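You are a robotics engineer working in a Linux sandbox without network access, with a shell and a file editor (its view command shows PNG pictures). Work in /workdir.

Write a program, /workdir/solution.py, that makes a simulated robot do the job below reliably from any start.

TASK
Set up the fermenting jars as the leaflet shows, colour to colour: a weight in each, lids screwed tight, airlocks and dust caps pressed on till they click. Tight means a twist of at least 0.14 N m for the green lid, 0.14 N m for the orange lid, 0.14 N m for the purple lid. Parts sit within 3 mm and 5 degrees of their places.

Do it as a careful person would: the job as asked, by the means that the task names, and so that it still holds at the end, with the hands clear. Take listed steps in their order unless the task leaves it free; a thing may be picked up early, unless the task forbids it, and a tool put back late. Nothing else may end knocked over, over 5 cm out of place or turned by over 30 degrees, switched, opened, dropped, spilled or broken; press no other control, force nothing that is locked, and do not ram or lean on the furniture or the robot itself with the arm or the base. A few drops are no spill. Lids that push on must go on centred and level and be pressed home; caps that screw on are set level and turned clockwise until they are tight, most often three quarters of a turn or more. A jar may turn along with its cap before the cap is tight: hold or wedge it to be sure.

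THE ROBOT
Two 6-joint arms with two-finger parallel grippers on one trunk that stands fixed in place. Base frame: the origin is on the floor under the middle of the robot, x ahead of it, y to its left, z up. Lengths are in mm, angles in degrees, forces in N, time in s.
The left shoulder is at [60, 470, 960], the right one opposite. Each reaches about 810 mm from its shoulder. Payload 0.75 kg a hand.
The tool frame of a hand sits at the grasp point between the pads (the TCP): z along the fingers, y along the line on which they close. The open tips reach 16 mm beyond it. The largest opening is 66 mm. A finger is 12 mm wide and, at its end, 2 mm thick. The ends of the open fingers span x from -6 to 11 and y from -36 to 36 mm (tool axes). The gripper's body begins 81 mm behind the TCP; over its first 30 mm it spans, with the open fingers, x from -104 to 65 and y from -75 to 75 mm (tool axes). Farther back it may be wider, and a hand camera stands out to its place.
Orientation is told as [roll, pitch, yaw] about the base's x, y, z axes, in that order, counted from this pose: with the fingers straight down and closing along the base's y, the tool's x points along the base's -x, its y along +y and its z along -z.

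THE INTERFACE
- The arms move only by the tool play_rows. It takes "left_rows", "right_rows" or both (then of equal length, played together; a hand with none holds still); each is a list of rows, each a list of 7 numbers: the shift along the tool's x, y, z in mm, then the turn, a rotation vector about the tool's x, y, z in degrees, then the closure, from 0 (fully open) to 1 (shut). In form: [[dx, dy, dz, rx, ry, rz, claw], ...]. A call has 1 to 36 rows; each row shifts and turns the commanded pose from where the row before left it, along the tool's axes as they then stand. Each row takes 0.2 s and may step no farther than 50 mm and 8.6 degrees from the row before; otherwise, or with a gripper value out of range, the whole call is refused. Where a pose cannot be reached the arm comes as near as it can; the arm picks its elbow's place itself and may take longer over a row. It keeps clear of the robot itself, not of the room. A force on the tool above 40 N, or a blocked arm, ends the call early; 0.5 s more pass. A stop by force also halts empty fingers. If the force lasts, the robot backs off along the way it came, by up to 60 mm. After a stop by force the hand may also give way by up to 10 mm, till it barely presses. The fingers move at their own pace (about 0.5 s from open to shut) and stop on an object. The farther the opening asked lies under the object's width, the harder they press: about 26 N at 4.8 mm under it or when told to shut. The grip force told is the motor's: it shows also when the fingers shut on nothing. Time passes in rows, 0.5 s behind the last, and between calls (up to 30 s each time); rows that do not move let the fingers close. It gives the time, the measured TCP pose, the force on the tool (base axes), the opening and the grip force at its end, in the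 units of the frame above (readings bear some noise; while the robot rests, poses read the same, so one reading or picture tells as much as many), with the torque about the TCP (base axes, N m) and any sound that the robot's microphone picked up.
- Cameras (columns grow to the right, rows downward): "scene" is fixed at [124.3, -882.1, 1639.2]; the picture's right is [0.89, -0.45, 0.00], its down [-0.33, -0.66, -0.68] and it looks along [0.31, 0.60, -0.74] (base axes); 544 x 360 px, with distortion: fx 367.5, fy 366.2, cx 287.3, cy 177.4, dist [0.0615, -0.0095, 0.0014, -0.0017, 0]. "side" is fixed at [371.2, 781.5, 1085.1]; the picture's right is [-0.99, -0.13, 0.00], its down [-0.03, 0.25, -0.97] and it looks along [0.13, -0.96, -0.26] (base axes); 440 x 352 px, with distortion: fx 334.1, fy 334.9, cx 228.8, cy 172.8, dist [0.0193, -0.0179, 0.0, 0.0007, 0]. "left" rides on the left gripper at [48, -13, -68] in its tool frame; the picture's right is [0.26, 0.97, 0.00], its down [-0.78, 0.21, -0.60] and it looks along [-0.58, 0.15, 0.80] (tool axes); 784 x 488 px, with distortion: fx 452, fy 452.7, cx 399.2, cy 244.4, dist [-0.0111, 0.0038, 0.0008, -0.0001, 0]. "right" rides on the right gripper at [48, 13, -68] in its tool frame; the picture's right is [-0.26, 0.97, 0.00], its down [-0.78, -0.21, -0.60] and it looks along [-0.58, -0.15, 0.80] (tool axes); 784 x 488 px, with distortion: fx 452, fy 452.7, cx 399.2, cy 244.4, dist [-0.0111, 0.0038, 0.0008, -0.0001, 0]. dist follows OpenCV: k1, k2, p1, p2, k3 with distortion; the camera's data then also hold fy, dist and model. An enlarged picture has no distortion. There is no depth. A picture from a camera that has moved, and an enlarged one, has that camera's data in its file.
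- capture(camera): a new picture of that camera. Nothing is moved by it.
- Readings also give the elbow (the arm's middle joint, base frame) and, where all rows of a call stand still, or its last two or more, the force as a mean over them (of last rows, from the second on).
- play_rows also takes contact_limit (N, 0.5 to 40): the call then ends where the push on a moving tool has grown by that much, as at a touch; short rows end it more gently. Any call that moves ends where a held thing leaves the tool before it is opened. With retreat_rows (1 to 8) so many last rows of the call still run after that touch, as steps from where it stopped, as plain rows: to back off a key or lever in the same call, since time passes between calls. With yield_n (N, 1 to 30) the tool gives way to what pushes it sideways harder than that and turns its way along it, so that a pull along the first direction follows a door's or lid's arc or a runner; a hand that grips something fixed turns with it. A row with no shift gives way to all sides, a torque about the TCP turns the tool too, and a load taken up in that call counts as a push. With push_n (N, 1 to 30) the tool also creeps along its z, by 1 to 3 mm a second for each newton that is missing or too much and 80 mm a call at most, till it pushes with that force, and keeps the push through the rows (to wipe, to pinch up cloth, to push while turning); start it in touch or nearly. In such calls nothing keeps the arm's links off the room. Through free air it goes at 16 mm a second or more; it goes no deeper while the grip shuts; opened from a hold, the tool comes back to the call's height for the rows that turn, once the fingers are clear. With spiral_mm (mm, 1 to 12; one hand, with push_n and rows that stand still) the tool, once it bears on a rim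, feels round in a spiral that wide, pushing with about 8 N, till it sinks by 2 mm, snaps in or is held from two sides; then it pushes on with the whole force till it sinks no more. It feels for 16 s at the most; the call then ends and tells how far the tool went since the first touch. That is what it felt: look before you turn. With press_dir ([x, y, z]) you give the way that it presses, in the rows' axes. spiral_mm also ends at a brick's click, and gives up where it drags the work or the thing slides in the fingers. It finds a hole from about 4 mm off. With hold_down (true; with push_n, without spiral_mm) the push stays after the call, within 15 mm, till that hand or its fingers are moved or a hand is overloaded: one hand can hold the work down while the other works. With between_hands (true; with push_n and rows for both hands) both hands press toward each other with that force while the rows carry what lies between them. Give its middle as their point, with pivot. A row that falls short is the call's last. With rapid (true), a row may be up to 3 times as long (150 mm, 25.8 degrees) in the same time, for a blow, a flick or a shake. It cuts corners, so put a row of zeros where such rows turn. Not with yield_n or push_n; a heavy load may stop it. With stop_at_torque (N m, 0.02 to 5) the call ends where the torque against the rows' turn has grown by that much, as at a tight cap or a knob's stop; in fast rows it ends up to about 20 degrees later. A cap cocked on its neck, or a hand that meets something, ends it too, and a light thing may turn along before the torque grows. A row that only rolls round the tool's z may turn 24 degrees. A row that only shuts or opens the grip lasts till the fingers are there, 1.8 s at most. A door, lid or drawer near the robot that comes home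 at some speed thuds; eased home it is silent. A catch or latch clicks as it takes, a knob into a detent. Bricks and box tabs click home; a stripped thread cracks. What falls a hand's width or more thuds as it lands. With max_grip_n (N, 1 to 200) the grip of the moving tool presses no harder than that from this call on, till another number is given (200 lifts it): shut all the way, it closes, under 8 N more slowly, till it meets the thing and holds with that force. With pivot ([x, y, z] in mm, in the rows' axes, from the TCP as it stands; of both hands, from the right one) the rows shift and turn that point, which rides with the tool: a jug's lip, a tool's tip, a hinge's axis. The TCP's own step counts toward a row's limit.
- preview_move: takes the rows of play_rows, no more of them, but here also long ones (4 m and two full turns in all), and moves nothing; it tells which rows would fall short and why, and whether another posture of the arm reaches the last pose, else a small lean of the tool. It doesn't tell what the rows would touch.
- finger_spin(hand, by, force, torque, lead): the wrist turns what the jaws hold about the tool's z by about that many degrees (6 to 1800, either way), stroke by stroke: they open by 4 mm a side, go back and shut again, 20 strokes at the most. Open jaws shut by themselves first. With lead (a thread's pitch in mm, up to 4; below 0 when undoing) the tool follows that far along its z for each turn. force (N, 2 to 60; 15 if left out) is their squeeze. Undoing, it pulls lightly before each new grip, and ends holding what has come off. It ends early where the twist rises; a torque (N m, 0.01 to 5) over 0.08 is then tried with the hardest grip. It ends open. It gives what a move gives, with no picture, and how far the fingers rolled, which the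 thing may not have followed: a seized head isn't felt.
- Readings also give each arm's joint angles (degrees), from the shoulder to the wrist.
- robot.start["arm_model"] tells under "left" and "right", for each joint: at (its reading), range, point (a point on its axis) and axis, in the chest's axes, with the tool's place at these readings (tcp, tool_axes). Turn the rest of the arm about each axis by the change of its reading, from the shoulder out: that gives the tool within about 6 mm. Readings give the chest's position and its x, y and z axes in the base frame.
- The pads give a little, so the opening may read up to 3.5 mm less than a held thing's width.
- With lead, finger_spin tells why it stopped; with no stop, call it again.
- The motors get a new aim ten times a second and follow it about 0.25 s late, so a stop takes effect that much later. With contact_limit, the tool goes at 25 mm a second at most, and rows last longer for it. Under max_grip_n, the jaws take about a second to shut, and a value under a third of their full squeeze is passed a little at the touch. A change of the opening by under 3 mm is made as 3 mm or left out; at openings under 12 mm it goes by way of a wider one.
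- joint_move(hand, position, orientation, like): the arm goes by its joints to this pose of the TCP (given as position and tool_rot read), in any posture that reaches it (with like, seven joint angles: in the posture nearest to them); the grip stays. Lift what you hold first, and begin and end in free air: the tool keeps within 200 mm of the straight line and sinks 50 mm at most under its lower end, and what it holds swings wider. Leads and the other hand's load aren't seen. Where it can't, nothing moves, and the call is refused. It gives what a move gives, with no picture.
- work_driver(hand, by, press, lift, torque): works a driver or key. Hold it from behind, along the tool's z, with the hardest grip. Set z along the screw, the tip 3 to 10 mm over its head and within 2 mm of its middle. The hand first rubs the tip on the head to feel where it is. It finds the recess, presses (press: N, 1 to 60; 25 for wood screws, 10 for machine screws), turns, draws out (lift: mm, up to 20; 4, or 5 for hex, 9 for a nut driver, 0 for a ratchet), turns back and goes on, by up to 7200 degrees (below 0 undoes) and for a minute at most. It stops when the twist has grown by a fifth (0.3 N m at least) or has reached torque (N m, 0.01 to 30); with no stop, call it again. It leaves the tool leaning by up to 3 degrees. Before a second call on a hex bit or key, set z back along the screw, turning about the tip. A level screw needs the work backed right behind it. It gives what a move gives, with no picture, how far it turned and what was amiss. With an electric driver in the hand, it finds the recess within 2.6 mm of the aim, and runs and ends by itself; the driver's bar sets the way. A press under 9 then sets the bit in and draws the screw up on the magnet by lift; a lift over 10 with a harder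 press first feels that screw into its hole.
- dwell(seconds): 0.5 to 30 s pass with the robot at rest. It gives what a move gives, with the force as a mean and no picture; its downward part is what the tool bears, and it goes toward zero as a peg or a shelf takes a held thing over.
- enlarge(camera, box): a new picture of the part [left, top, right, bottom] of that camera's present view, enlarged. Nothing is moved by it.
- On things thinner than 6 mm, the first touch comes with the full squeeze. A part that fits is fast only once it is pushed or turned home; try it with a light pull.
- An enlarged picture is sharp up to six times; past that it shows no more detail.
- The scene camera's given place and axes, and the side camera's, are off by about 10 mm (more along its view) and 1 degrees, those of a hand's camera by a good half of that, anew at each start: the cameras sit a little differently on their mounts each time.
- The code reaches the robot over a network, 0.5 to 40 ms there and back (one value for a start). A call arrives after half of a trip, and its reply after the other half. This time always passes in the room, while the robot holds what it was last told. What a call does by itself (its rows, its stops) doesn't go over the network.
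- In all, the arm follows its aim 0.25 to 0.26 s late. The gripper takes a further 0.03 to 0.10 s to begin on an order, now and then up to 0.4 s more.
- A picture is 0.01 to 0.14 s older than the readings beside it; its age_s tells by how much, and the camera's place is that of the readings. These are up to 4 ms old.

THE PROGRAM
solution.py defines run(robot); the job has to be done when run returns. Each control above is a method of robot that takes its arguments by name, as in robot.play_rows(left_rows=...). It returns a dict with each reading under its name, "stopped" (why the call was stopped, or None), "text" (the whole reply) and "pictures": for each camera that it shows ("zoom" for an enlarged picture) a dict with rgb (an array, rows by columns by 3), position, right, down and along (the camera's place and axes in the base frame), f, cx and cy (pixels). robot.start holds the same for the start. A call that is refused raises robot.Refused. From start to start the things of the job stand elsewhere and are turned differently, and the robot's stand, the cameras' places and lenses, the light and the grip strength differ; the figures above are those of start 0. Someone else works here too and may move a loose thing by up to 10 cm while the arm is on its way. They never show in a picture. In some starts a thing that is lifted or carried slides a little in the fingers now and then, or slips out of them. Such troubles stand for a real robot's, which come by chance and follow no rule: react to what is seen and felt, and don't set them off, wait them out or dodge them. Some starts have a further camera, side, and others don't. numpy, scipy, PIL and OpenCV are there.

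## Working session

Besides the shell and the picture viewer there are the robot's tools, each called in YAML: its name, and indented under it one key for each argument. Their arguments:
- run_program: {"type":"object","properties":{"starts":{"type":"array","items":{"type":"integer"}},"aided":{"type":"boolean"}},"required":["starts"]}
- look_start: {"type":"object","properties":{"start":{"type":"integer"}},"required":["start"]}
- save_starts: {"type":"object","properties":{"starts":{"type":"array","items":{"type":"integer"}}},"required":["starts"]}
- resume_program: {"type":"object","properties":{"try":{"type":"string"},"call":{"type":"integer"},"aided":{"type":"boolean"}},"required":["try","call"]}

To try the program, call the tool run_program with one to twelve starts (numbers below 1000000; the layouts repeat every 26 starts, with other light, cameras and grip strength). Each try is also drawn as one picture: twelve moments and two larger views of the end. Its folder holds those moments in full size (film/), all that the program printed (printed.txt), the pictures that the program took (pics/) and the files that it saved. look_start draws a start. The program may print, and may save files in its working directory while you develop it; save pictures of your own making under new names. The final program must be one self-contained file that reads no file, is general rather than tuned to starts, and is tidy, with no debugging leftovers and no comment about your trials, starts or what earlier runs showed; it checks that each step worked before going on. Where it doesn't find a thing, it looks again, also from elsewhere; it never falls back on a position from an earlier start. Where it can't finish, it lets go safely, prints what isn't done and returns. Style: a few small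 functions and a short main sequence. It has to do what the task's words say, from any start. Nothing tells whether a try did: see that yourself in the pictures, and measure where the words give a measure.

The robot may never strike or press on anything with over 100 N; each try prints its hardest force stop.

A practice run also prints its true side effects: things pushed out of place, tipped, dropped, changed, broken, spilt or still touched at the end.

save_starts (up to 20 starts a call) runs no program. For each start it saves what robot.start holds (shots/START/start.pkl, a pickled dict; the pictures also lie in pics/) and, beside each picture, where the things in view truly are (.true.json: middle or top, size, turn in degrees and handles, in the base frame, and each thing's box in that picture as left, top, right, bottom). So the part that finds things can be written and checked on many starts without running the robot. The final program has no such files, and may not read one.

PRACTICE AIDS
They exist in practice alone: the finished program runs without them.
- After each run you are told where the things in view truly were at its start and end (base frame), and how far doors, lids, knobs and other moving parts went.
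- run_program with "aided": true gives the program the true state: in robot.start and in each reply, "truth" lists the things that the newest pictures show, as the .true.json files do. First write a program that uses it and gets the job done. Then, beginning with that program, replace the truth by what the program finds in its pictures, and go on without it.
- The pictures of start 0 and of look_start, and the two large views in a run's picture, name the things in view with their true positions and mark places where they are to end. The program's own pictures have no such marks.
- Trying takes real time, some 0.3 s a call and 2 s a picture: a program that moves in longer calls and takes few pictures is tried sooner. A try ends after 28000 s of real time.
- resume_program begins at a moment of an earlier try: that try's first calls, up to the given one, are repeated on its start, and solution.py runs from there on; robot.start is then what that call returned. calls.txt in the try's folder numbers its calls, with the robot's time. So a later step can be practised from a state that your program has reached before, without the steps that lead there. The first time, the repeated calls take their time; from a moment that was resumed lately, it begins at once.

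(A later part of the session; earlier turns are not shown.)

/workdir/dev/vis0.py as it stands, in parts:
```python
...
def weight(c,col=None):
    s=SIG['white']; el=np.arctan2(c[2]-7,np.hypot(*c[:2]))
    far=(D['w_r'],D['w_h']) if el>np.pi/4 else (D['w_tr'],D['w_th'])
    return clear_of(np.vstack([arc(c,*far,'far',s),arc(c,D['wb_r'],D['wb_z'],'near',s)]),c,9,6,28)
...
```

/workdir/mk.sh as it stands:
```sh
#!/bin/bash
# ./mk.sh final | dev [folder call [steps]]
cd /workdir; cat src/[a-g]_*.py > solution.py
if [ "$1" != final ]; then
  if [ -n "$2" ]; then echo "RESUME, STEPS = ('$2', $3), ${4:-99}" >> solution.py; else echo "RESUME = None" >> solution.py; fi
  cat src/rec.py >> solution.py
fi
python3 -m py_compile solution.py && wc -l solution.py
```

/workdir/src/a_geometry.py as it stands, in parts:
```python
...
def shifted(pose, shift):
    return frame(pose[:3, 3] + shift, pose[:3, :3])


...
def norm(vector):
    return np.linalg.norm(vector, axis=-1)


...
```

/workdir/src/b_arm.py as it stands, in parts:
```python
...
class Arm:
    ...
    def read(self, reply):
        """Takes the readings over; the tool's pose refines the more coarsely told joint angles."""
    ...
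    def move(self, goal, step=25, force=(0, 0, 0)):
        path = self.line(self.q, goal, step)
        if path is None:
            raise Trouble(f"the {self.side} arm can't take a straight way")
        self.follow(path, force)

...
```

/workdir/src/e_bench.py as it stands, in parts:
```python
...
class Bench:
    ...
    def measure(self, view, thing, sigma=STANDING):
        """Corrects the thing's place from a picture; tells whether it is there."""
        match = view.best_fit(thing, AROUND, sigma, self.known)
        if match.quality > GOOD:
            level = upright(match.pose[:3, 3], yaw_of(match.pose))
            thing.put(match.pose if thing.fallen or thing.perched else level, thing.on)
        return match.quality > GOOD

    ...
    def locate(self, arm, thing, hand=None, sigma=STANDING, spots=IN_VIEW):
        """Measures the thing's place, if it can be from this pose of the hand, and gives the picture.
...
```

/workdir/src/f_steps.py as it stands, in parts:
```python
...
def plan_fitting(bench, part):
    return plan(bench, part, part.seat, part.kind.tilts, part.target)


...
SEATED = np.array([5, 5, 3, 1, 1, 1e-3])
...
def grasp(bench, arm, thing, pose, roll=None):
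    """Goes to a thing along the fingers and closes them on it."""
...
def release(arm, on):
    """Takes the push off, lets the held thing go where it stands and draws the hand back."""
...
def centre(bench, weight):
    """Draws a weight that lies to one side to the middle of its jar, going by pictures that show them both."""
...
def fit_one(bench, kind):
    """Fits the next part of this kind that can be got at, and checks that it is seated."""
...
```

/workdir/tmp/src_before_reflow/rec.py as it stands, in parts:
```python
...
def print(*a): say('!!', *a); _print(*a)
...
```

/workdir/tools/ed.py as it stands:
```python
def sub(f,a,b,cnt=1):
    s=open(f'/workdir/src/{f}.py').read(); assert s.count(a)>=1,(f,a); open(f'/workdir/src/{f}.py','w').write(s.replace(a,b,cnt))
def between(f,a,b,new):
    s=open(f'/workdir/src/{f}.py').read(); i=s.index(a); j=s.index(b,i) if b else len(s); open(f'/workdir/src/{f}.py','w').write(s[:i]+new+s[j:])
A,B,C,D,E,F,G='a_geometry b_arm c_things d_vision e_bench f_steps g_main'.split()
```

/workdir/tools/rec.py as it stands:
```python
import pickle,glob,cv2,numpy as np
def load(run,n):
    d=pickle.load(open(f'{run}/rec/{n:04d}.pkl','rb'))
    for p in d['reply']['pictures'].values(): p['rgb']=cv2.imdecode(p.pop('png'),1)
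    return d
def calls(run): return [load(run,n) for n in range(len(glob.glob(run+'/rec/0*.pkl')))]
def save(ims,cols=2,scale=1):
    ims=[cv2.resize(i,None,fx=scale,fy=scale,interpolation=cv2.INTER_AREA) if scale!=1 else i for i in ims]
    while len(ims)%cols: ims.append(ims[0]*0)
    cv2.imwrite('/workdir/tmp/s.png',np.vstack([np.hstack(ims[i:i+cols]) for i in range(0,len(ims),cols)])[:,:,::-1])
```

View /workdir/runs/032_start173/film.png

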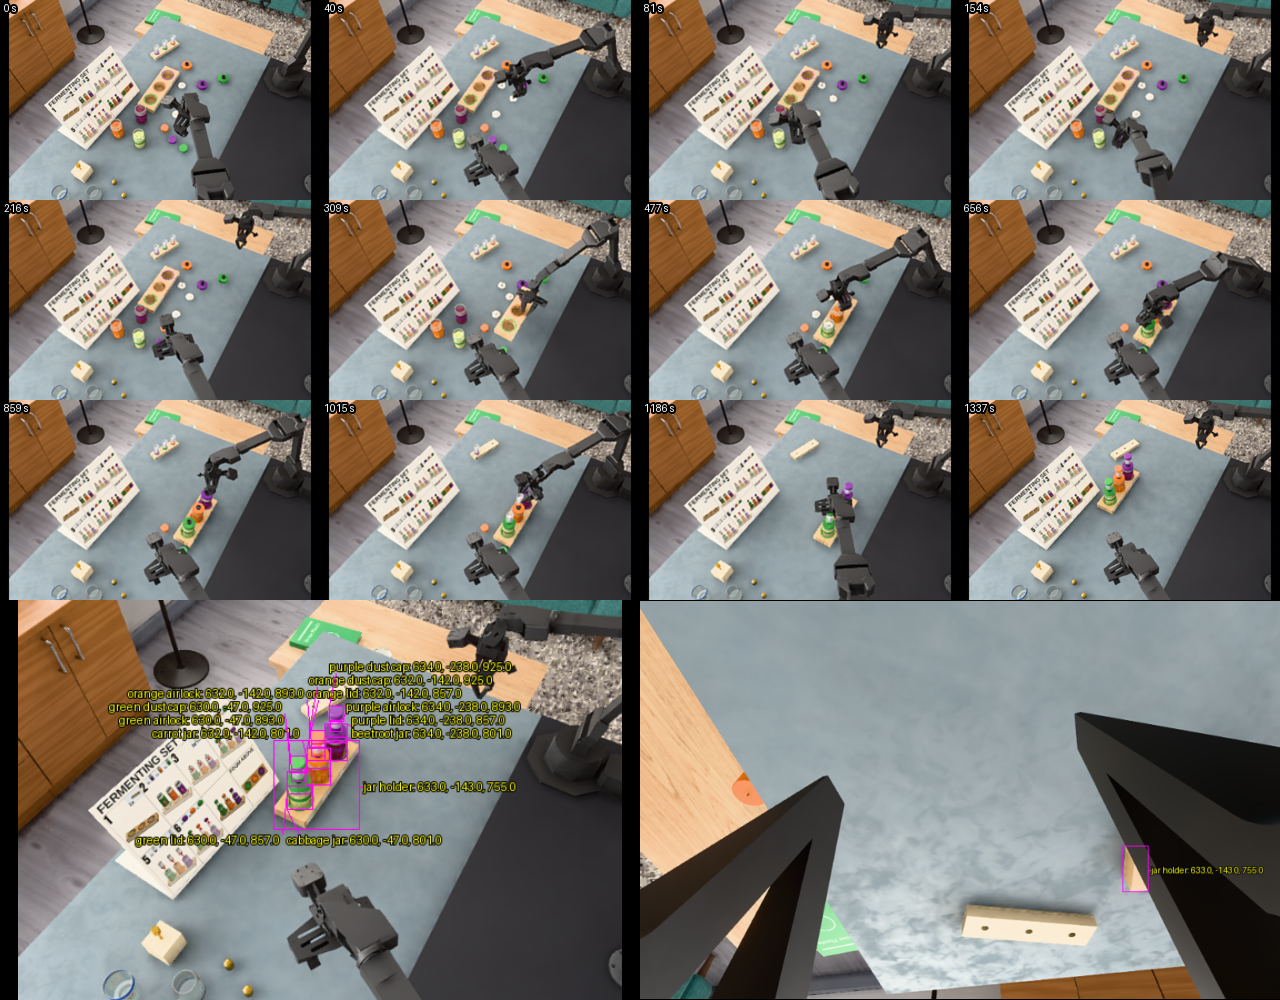

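```bash
cd /workdir; python3 - <<'EOF'
import re
for s in (172,183):
    b=[b for b in re.split(r'\n== ',open(f'/workdir/runs/032_start{s}/log.txt').read()) if b.startswith('fit_one weight') and 'HELD weight for the orange' in b][0]
    L=b[b.index('HELD'):].split('\n'); print('---',s)
    for l in L[6:]:
        l=re.sub(r' +',' ',l); l=re.sub(r'(e\[ ?\S+ \S+ \S+)[^]]*\]',r'\1]',l); l=re.sub(r' Mz\S+| \d+s r|weight for the orange | n\d+','',l)
        print(l[:100])
EOF
```

```text
--- 172
 #260 follow p[365. -81.1 886.6] e[ 0.7 -0.3 0.7] F-4 g23.8 
 #261 SEE jar q1.00 at[367.8 -76.6 829.1] d[ 0.3 -0.8 1.1] 
 #262 SEE jar q1.00 at[367.7 -76.7 829.2] d[-0.1 -0.1 0.1] 
 #262 SEE orange jar q0.93 at[368.2 -75.8 746.2] d[0.2 0.1 0. ] 
 #262 SEE jar q1.00 at[367.7 -76.7 829.2] d[-0.2 -0.2 -0. ] 
 #263 follow p[368.2 -77.7 889.1] e[ 0.5 -1. 1.8] F3 g23.8 
 #265 follow p[368.8 -76.7 858.6] e[ 1.1 0. 0.4] F3 g23.8 
 #266 grip p[369.2 -76.5 858.3] F8 g13.7 
 #267 follow p[369.2 -76.4 858.4] e[ 0.9 -0.6 1.2] F4 g13.7 
 #268 follow p[368. -77.3 858.8] e[-1.2 -0.9 0.4] F-2 g13.7 
 #269 grip p[368.7 -76.6 859.1] F-1 g23.8 
 #270 follow p[369.3 -77.3 887.6] e[ 0.6 -0.8 -0.5] F-4 g23.8 
 #271 SEE jar q1.00 at[367.7 -77.6 829. ] d[0.5 0.7 1. ] 
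 #271 SEE orange jar q0.90 at[368.4 -75.8 746.4] d[0.1 0.1 0.2] 
 #271 SEE jar q1.00 at[367.7 -77.7 829.1] d[-0.2 -0.1 -0.2] 
 #272 follow p[368.7 -77.2 858.2] e[ 1. 0.4 0.1] F3 g23.8 
 #273 grip p[368.9 -77.4 858.1] F4 g13.7 
 #274 follow p[369.2 -76.2 858.2] e[ 0.8 -0.5 0.7] F1 g13.7 
 #275 follow p[368.5 -77.5 858.3] e[-0.7 -1.3 0.1] F-1 g13.7 
 #276 grip p[368.2 -77.1 858.5] F0 g22.6 
 #277 follow p[368.7 -77.3 887.5] e[ 0.4 -0.3 -0.] F-4 g22.6 
 #278 SEE jar q1.00 at[367.8 -77.5 829.2] d[-0. 0.8 1.2] 
 #278 SEE orange jar q0.93 at[368.4 -75.5 746.5] d[0. 0.3 0.1] 
 #278 SEE jar q1.00 at[367.8 -77.6 829.3] d[-0. -0.3 -0. ] 
 #279 follow p[368.1 -77.4 859.4] e[ 0.3 0.1 1.1] F3 g22.6 
 #280 grip p[368. -77.5 858.9] F3 g13.7 
 #281 follow p[369.2 -76.1 859. ] e[ 0.8 -0.6 1.4] F1 g13.7 
 #282 follow p[368.4 -76.5 858.8] e[-0.8 -0.4 -0.2] F-2 g13.7 
 #283 grip p[369.1 -75.9 859.3] F-1 g23.8 
 #284 follow p[369.4 -76.4 888.2] e[ 0.4 -0.5 -0.1] F-5 g23.8 
 #285 SEE jar q1.00 at[367.9 -76.6 829.1] d[-0.3 0.2 1.1] 
 #285 SEE orange jar q0.87 at[368.3 -75.5 746.6] d[-0.1 0. 0.1] 
 #285 SEE jar q1.00 at[367.8 -76.6 829.2] d[ 0.1 -0.1 0. ] 
 #286 follow p[368.7 -77. 858.4] e[ 0.8 -0.4 0.1] F3 g23.8 
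 #287 grip p[368.6 -77.2 858.3] F3 g13.7 
 #288 follow p[369.2 -76. 858.4] e[ 0.9 -0.6 0.8] F1 g13.7 
 #289 follow p[368.3 -76.6 858.3] e[-0.9 -0.6 -0.1] F-1 g13.7 
 #290 grip p[368.7 -76.6 858.5] F-2 g22.6 
 #291 follow p[368.9 -77.4 887.5] e[ 0.2 -0.9 -0.] F-4 g22.6 
 #292 SEE jar q1.00 at[367.9 -76.8 828.9] d[-0.3 -0.1 0.9] 
 #292 SEE orange jar q0.85 at[368.4 -75.6 746.5] d[ 0.1 -0.2 -0.1] 
 #292 SEE jar q1.00 at[367.9 -76.8 828.9] d[-0.1 0.2 0.1] 
 #293 follow p[368.4 -77.2 857.8] e[ 0.5 -0.4 -0.1] F3 g22.6 
 #294 grip p[368.4 -77.1 857.3] F6 g13.7 
 #295 follow p[368.2 -77. 857.5] e[-0.2 -1.4 -0.1] F0 g13.7 
 #296 follow p[367.9 -77.5 858. ] e[-0.3 -0.5 0.5] F-1 g13.7 
 #297 grip p[367.9 -76.7 857.9] F0 g23.8 
 #298 follow p[367.8 -77.3 887. ] e[-0.1 -0.6 0.1] F-5 g23.8 
 #299 SEE jar q1.00 at[367.4 -76.9 828.9] d[-0.4 0.8 0.9] 
 #299 SEE orange jar q0.72 at[368.3 -75.2 746.4] d[-0.1 0.4 -0.1] 
 #299 SEE jar q1.00 at[367.4 -76.9 829. ] d[ 0.1 -0.4 0.1] 
 #300 follow p[367.8 -77.3 858.5] e[ 0.4 -0.4 0.5] F2 g23.8 
 #301 grip p[367.5 -77.5 858.4] F4 g13.7 
 #302 follow p[368.3 -76.3 858.5] e[-0. -1.1 1.1] F2 g13.7 
 #303 follow p[367.4 -77.3 858.8] e[-0.9 -1. 0.3] F-1 g13.7 
 #304 grip p[368.1 -77.6 858.9] F-1 g22.6 
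 #305 follow p[368.3 -78.2 887.5] e[ 0.2 -0.8 -0.4] F-3 g22.6 
--- 183
 #303 follow p[368.6 -75.2 888.6] e[ 0.5 1.1 1.2] F-3 g23.7 
 #304 SEE jar q1.00 at[367.5 -77.6 828.5] d[-0.2 -0.5 0.5] 
 #305 SEE jar q1.00 at[367.5 -77.6 828.5] d[-0. -0. -0.] 
 #305 SEE orange jar q0.88 at[367.9 -76. 745.8] d[ 0.1 0. -0. ] 
 #305 SEE jar q1.00 at[367.5 -77.6 828.4] d[-0.1 -0. 0. ] 
 #306 follow p[368.2 -77.2 859.8] e[ 0.7 0.3 2.4] F4 g23.4 
 #307 follow p[367.8 -77.2 859.1] e[ 0.3 0.3 1.7] F4 g23.4 
 #308 grip p[367.8 -77.3 858.8] F6 g13.4 
 #309 follow p[369.4 -75.1 859.1] e[ 1.6 0.9 2.4] F2 g13.4 
 #310 follow p[368.9 -76.3 859.3] e[-0.5 -1.2 0.2] F-1 g13.4 
 #311 grip p[369.7 -75.8 859.3] F-1 g23.7 
 #312 follow p[369.2 -76.5 889.9] e[-0.5 -0.8 1.5] F-5 g23.7 
 #313 SEE jar q1.00 at[369.2 -77.2 828.6] d[ 0.6 -0.3 0.6] 
 #313 SEE orange jar q0.85 at[368. -75.9 745.9] d[0.1 0.1 0.1] 
 #313 SEE jar q1.00 at[369.1 -77.2 828.7] d[-0.2 -0.1 -0. ] 
 #314 follow p[368.7 -76.8 858.1] e[-0.4 0.4 0.4] F2 g23.4 
 #315 grip p[368.4 -77.2 857.3] F3 g13.4 
 #316 follow p[368.5 -77.1 857.3] e[ 0.5 -1.2 0.4] F3 g13.4 
 #317 follow p[368.4 -78.1 857.4] e[-0. -1. 0.1] F-2 g13.4 
 #318 grip p[368.1 -77.2 857.5] F-1 g23.4 
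 #319 follow p[367.4 -78.3 886.7] e[-0.8 -1.3 0.2] F-4 g23.7 
 #320 SEE jar q1.00 at[368.1 -79.7 828.5] d[-0.7 -1.7 0.5] 
 #320 SEE orange jar q0.93 at[367.4 -77.4 745.9] d[-0.6 -1.5 0. ] 
 #320 SEE jar q1.00 at[368.1 -79.7 828.5] d[0.6 1.5 0. ] 
 #321 follow p[368.5 -78.2 858.8] e[ 0.4 1.4 1.3] F4 g23.4 
 #322 grip p[368.5 -78.3 858.5] F6 g13.4 
 #323 follow p[368.8 -77.6 858.5] e[ 1.3 -0.2 1.6] F3 g13.4 
 #324 follow p[368.5 -78.8 858.8] e[-0.2 -1.2 0.3] F-2 g13.4 
 #325 grip p[368.5 -78.5 859. ] F0 g23.4 
 #326 follow p[368.2 -78.7 888.3] e[-0.4 -0.3 0.3] F-4 g23.7 
 #327 SEE jar q1.00 at[368.2 -80. 828.4] d[ 0.5 -0. 0.4] 
 #327 SEE orange jar q0.95 at[367.6 -77.6 745.8] d[ 0.2 -0.2 -0.1] 
 #327 SEE jar q1.00 at[368.2 -80. 828.3] d[-0.2 0.2 0.1] 
 #328 follow p[368.7 -77.8 858.4] e[ 0.6 2.2 1.1] F5 g23.4 
 #329 grip p[368.5 -77.9 857.9] F7 g13.4 
 #330 follow p[368.5 -77.6 858. ] e[ 0.8 -0. 1.3] F3 g13.4 
 #331 follow p[368.5 -77.9 858.1] e[ 0.1 -0.3 0.1] F-2 g13.4 
 #332 grip p[369.1 -77.3 858.2] F0 g23.7 
 #333 follow p[370. -76. 888.] e[ 1.1 1.4 0.8] F-5 g23.7 
 #334 SEE jar q1.00 at[367.8 -79.6 828.5] d[ 0.4 -0.2 0.5] 
 #334 SEE orange jar q0.90 at[367.6 -77.4 745.8] d[-0. 0.3 0. ] 
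 #334 SEE jar q1.00 at[367.8 -79.6 828.4] d[ 0. -0.2 -0.1] 
 #335 follow p[369.4 -77.9 858.5] e[ 1.5 1.6 1.1] F4 g23.4 
 #336 grip p[369.3 -78.4 857.8] F8 g13.4 
 #337 follow p[369.5 -78. 858. ] e[ 1.8 -0.7 1.2] F2 g13.4 
 #338 follow p[369.2 -78.4 858.3] e[-0.3 -0.4 0.3] F-2 g13.4 
 #339 grip p[369.3 -78.1 858.7] F-1 g23.4 
 #340 follow p[369.3 -77.5 888.7] e[0. 0.6 0.9] F-4 g23.7 
 #341 SEE jar q1.00 at[368.2 -80.1 828.4] d[ 0.4 -0.1 0.4] 
 #341 SEE orange jar q0.93 at[367.8 -77.4 745.9] d[0.2 0. 0.1] 
 #341 SEE jar q1.00 at[368.2 -80.1 828.4] d[-0.2 -0. -0. ] 
 #342 follow p[368.6 -78.5 859.5] e[ 0.3 1.6 2.1] F3 g23.4 
 #343 follow p[368.5 -78.6 859.4] e[ 0.2 1.5 2.] F-2 g23.4 
 #344 grip p[368.2 -79.6 859.5] F-1 g13.4 
 #345 follow p[369. -77.6 859.3] e[ 1.2 -0.3 2.4] F5 g13.4 
 #346 follow p[369.1 -77.8 859.4] e[ 0.1 -0.2 0.1] F1 g13.4 
 #347 grip p[369. -76.6 859.2] F0 g23.7 
 #348 follow p[369.3 -76.2 889.5] e[ 0.3 0.6 1.3] F-3 g23.7 
```

```bash
cd /workdir; python3 - <<'EOF'
import sys; sys.path.insert(0,'tools')
from ed import *
between(F,'def centre(bench, weight):','def fit_one(','''def centre(bench, weight):
    """Draws a weight that lies to one side to the middle of its jar, going by pictures that show them both."""
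    miss, extra = lambda: (weight.seat - weight.at) * (1, 1, 0), np.zeros(3)
    for tries in range(10):
        view = bench.locate(bench.busy, weight, bench.busy.pose, SEATED)
        bench.measure(view, weight.target)
        bench.measure(view, weight, SEATED)
        way = norm(miss()) > 0.9 + 0.1 * tries and plan_fitting(bench, weight)
        if not way:
            return
        extra += 0.25 * miss()   # such short moves tend to fall short
        grasp(bench, way.arm, weight, way.take)
        way.arm.move(shifted(way.arm.pose, miss() + extra))
        release(way.arm, weight.target)


''')
EOF
grep '== fit_one weight' runs/032_start183/log.txt runs/032_start172/log.txt; N=$(grep '== fit_one weight' runs/032_start183/log.txt | head -1 | awk '{print $5}'); echo $N; ./mk.sh dev 032_start183 $N 3; sed -n "$((N-1)),$((N+3))p" runs/032_start183/calls.txt | cut -c1-120
```

```text
runs/032_start183/log.txt:== fit_one weight call 219 t378 real725
runs/032_start183/log.txt:== fit_one weight call 285 t482 real861
runs/032_start183/log.txt:== fit_one weight call 348 t573 real1002
runs/032_start172/log.txt:== fit_one weight call 219 t390 real737
runs/032_start172/log.txt:== fit_one weight call 242 t430 real786
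runs/032_start172/log.txt:== fit_one weight call 305 t522 real913
219
1754 solution.py
218 378.2 s play_rows
219 378.2 s capture
220 382.8 s play_rows
221 383.6 s joint_move
222 389.2 s play_rows
```

resume_program:
  try: "032_start183"
  call: 219

```text
start 183: the program ran to its end; ended at 557 s after 114 calls; force stops 0; side effects: none; picture: runs/033_start183/film.png
truly, at the start (base frame, mm): jar holder middle [600.0, -42.0, 755.0], turned -104.0 degrees; cabbage jar middle [565.0, 274.0, 795.0], turned -106.0 degrees; pickle weight middle [441.0, 40.0, 753.0], turned -57.0 degrees; carrot jar middle [689.0, 214.0, 795.0], turned -75.0 degrees; pickle weight middle [440.0, -68.0, 753.0], turned -90.0 degrees; beetroot jar middle [540.0, 164.0, 795.0], turned -84.0 degrees; pickle weight middle [428.0, -139.0, 753.0], turned -97.0 degrees; green lid middle [461.0, -374.0, 754.0], turned -113.0 degrees; green airlock middle [691.0, -379.0, 782.0], turned -125.0 degrees; green dust cap middle [354.0, 280.0, 749.0], turned -67.0 degrees; orange lid middle [549.0, -294.0, 754.0], turned -93.0 degrees; orange airlock middle [654.0, -432.0, 782.0], turned -125.0 degrees; orange dust cap middle [434.0, 145.0, 749.0], turned -118.0 degrees; purple lid middle [414.0, -260.0, 754.0], turned -121.0 degrees; purple airlock middle [729.0, -326.0, 782.0], turned -125.0 degrees; purple dust cap middle [346.0, 130.0, 749.0], turned -96.0 degrees
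truly, at the end (base frame, mm): jar holder middle [369.0, -77.0, 755.0], turned -91.0 degrees; cabbage jar middle [371.0, 19.0, 801.0], turned -150.0 degrees; pickle weight middle [367.0, -172.0, 841.0], turned -66.0 degrees; carrot jar middle [369.0, -76.0, 801.0], turned -144.0 degrees; pickle weight middle [372.0, 19.0, 841.0], turned 180.0 degrees; beetroot jar middle [368.0, -172.0, 801.0], turned -146.0 degrees; pickle weight middle [370.0, -77.0, 841.0], turned 132.0 degrees; green lid middle [461.0, -374.0, 754.0], turned -113.0 degrees; green airlock middle [691.0, -379.0, 782.0], turned -125.0 degrees; green dust cap middle [354.0, 280.0, 749.0], turned -67.0 degrees; orange lid middle [549.0, -294.0, 754.0], turned -93.0 degrees; orange airlock middle [654.0, -432.0, 782.0], turned -125.0 degrees; orange dust cap middle [434.0, 145.0, 749.0], turned -118.0 degrees; purple lid middle [421.0, -292.0, 754.0], turned -125.0 degrees; purple airlock middle [729.0, -326.0, 782.0], turned -125.0 degrees; purple dust cap middle [346.0, 130.0, 749.0], turned -96.0 degrees
```

```bash
cd /workdir; cat > tools/wts9.py <<'EOF'
import re,glob,sys,numpy as np
N=[];E=[]
for run in sorted(glob.glob(f'/workdir/runs/{sys.argv[1]}_*')):
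    out=[]
    for b in re.split(r'(?:^|\n)== ',open(run+'/log.txt').read()):
        if not b.startswith('fit_one weight'): continue
        m=re.findall(r'SEE (\w+) jar q(\S+) at\[([^]]*)\].*\n.*SEE weight for the \1 jar q\S+ at\[([^]]*)\]',b)
        d=[(np.array(x[3].split(),float)-np.array(x[2].split(),float))[:2] for x in m]
        if not d: continue
        N.append(len(d)); E.append(np.linalg.norm(d[-1]))
        out.append(f"{m[-1][0][0]} "+' '.join(f'{x[0]:.1f},{x[1]:.1f}' for x in d))
    print(run[-3:],' | '.join(out))
print(np.bincount(N),np.max(E).round(1),np.mean(E).round(2))
EOF
python3 tools/wts9.py 033
```

```text
183 g -1.7,-2.4 0.9,-0.3 | o 1.2,0.4 1.4,-0.7 0.9,-0.3 | p 0.7,0.7 1.2,0.0 1.4,-0.7 -0.2,-0.6
[0 0 1 1 1] 0.9 0.84
```

```bash
cd /workdir; sed -i 's/# such short moves tend to fall short/# makes up for friction in such a short move/' src/f_steps.py; ./mk.sh final; cp solution.py bak/final_034.py
grep -n -i -E 'open\(|pickle|truth|debug|trial|start [0-9]|TODO|import ' solution.py; echo ---; grep -n -o -E '#.*' solution.py | cut -c1-120 | grep -v -e '-----'
python3 - <<'EOF'
import ast,collections
t=ast.parse(open('/workdir/solution.py').read())
use=collections.Counter(n.id for n in ast.walk(t) if isinstance(n,ast.Name) and isinstance(n.ctx,ast.Load))+collections.Counter(n.attr for n in ast.walk(t) if isinstance(n,ast.Attribute))
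defs=[n.name for n in ast.walk(t) if isinstance(n,(ast.FunctionDef,ast.ClassDef))]+[x.id for n in t.body if isinstance(n,ast.Assign) for g in n.targets for x in ast.walk(g) if isinstance(x,ast.Name)]+[a.asname or a.name for n in t.body if isinstance(n,(ast.Import,ast.ImportFrom)) for a in n.names]
print('unused:',[d for d in defs if not use[d] and not d.startswith('__')])
print('longest:',sorted(((n.end_lineno-n.lineno+1,n.name) for n in ast.walk(t) if isinstance(n,ast.FunctionDef)),reverse=True)[:6])
EOF
timeout 200 python3 tools/sim.py 3 17 | cut -c1-80
```

```text
1637 solution.py
8:from contextlib import suppress
9:from dataclasses import dataclass, field, replace
10:from itertools import islice, product, takewhile
12:import cv2
13:import numpy as np
14:from scipy.spatial.transform import Rotation
---
102:# as far as it is used
103:# N m per degree
104:# degrees by which a moving joint trails
105:# and what it trails more for each degree that it is bent
106:# degrees per row
107:# from the wrist's middle to the TCP
109:# cross-sections, y from the pad outward
126:# of the joints' zeros, the shoulder's pose and the camera's mount
128:# the thing in the fingers
129:# the tool pose at which that was taken
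316:#
317:# An outline is an array with a row for each point on a visible edge: the point, the edge's
318:# tangent, the direction out of the surface, the mix of red, green and blue that drops in that
319:# direction, and the edge's role.
321:# in the order of the holder's wells
324:# against the holder's wood
326:# may not show; must show; must show, with the thing's colour inside
394:# from above, go by the glass rim
435:# against which the collar doesn't show
458:# height of the middle of its coloured surface
459:# height of the pads above its foot
460:# the opening that reads when it is held
461:# the opening to take it with
463:# where its foot is before it is taken
464:# the arm that usually fits it
465:# tilts of the hand that suit it, the best first
466:# what it goes on
467:# height of its foot above the foot of that, when home
468:# how far it goes down from the first touch till it is home
491:# the thing or the arm that bears it, if not the table
492:# the pose of its foot on that, or in the base frame
493:# what it belongs on
494:# itself as it stood when it was last taken
586:# share of an outline that has to be found
646:# in the outline itself
854:# it may have fallen over
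860:# one well looks much like the next
912:# the robot's trunk, and the cluttered parts of the table
920:# TCP, azimuth and tilt
921:# in the tool frame, near to far
947:# the arm's farthest well first
1044:# it is looked for again in its turn
1063:# of the holder: both arms reach all its wells there
1064:# the middle of the pads in the tool frame
1065:# of the holder: it clears the small parts even if it slides
1067:# spare room beyond which more is no better
1068:# place, azimuth and width
1201:# N m as read, with the wrist's friction: a lid that resists so much may be at its stop
1202:# N m net of that friction: the twist asked for and a margin
1378:# mm per N
1455:# having slid, it comes down early
1519:# makes up for friction in such a short move
1559:# there is no room behind it
unused: ['run']
longest: [(28, 'adjust'), (24, 'push'), (24, 'find'), (24, 'detect'), (21, 'grasp'), (21, 'calibrate')]
3 ok 16s {'calls': 337, 'rows': 2718, 'pics': 74} ['park ww 24', 'park ww 32', '
17 ok 16s {'calls': 342, 'rows': 2782, 'pics': 74} ['park ww 17', 'park pd 25', 
```

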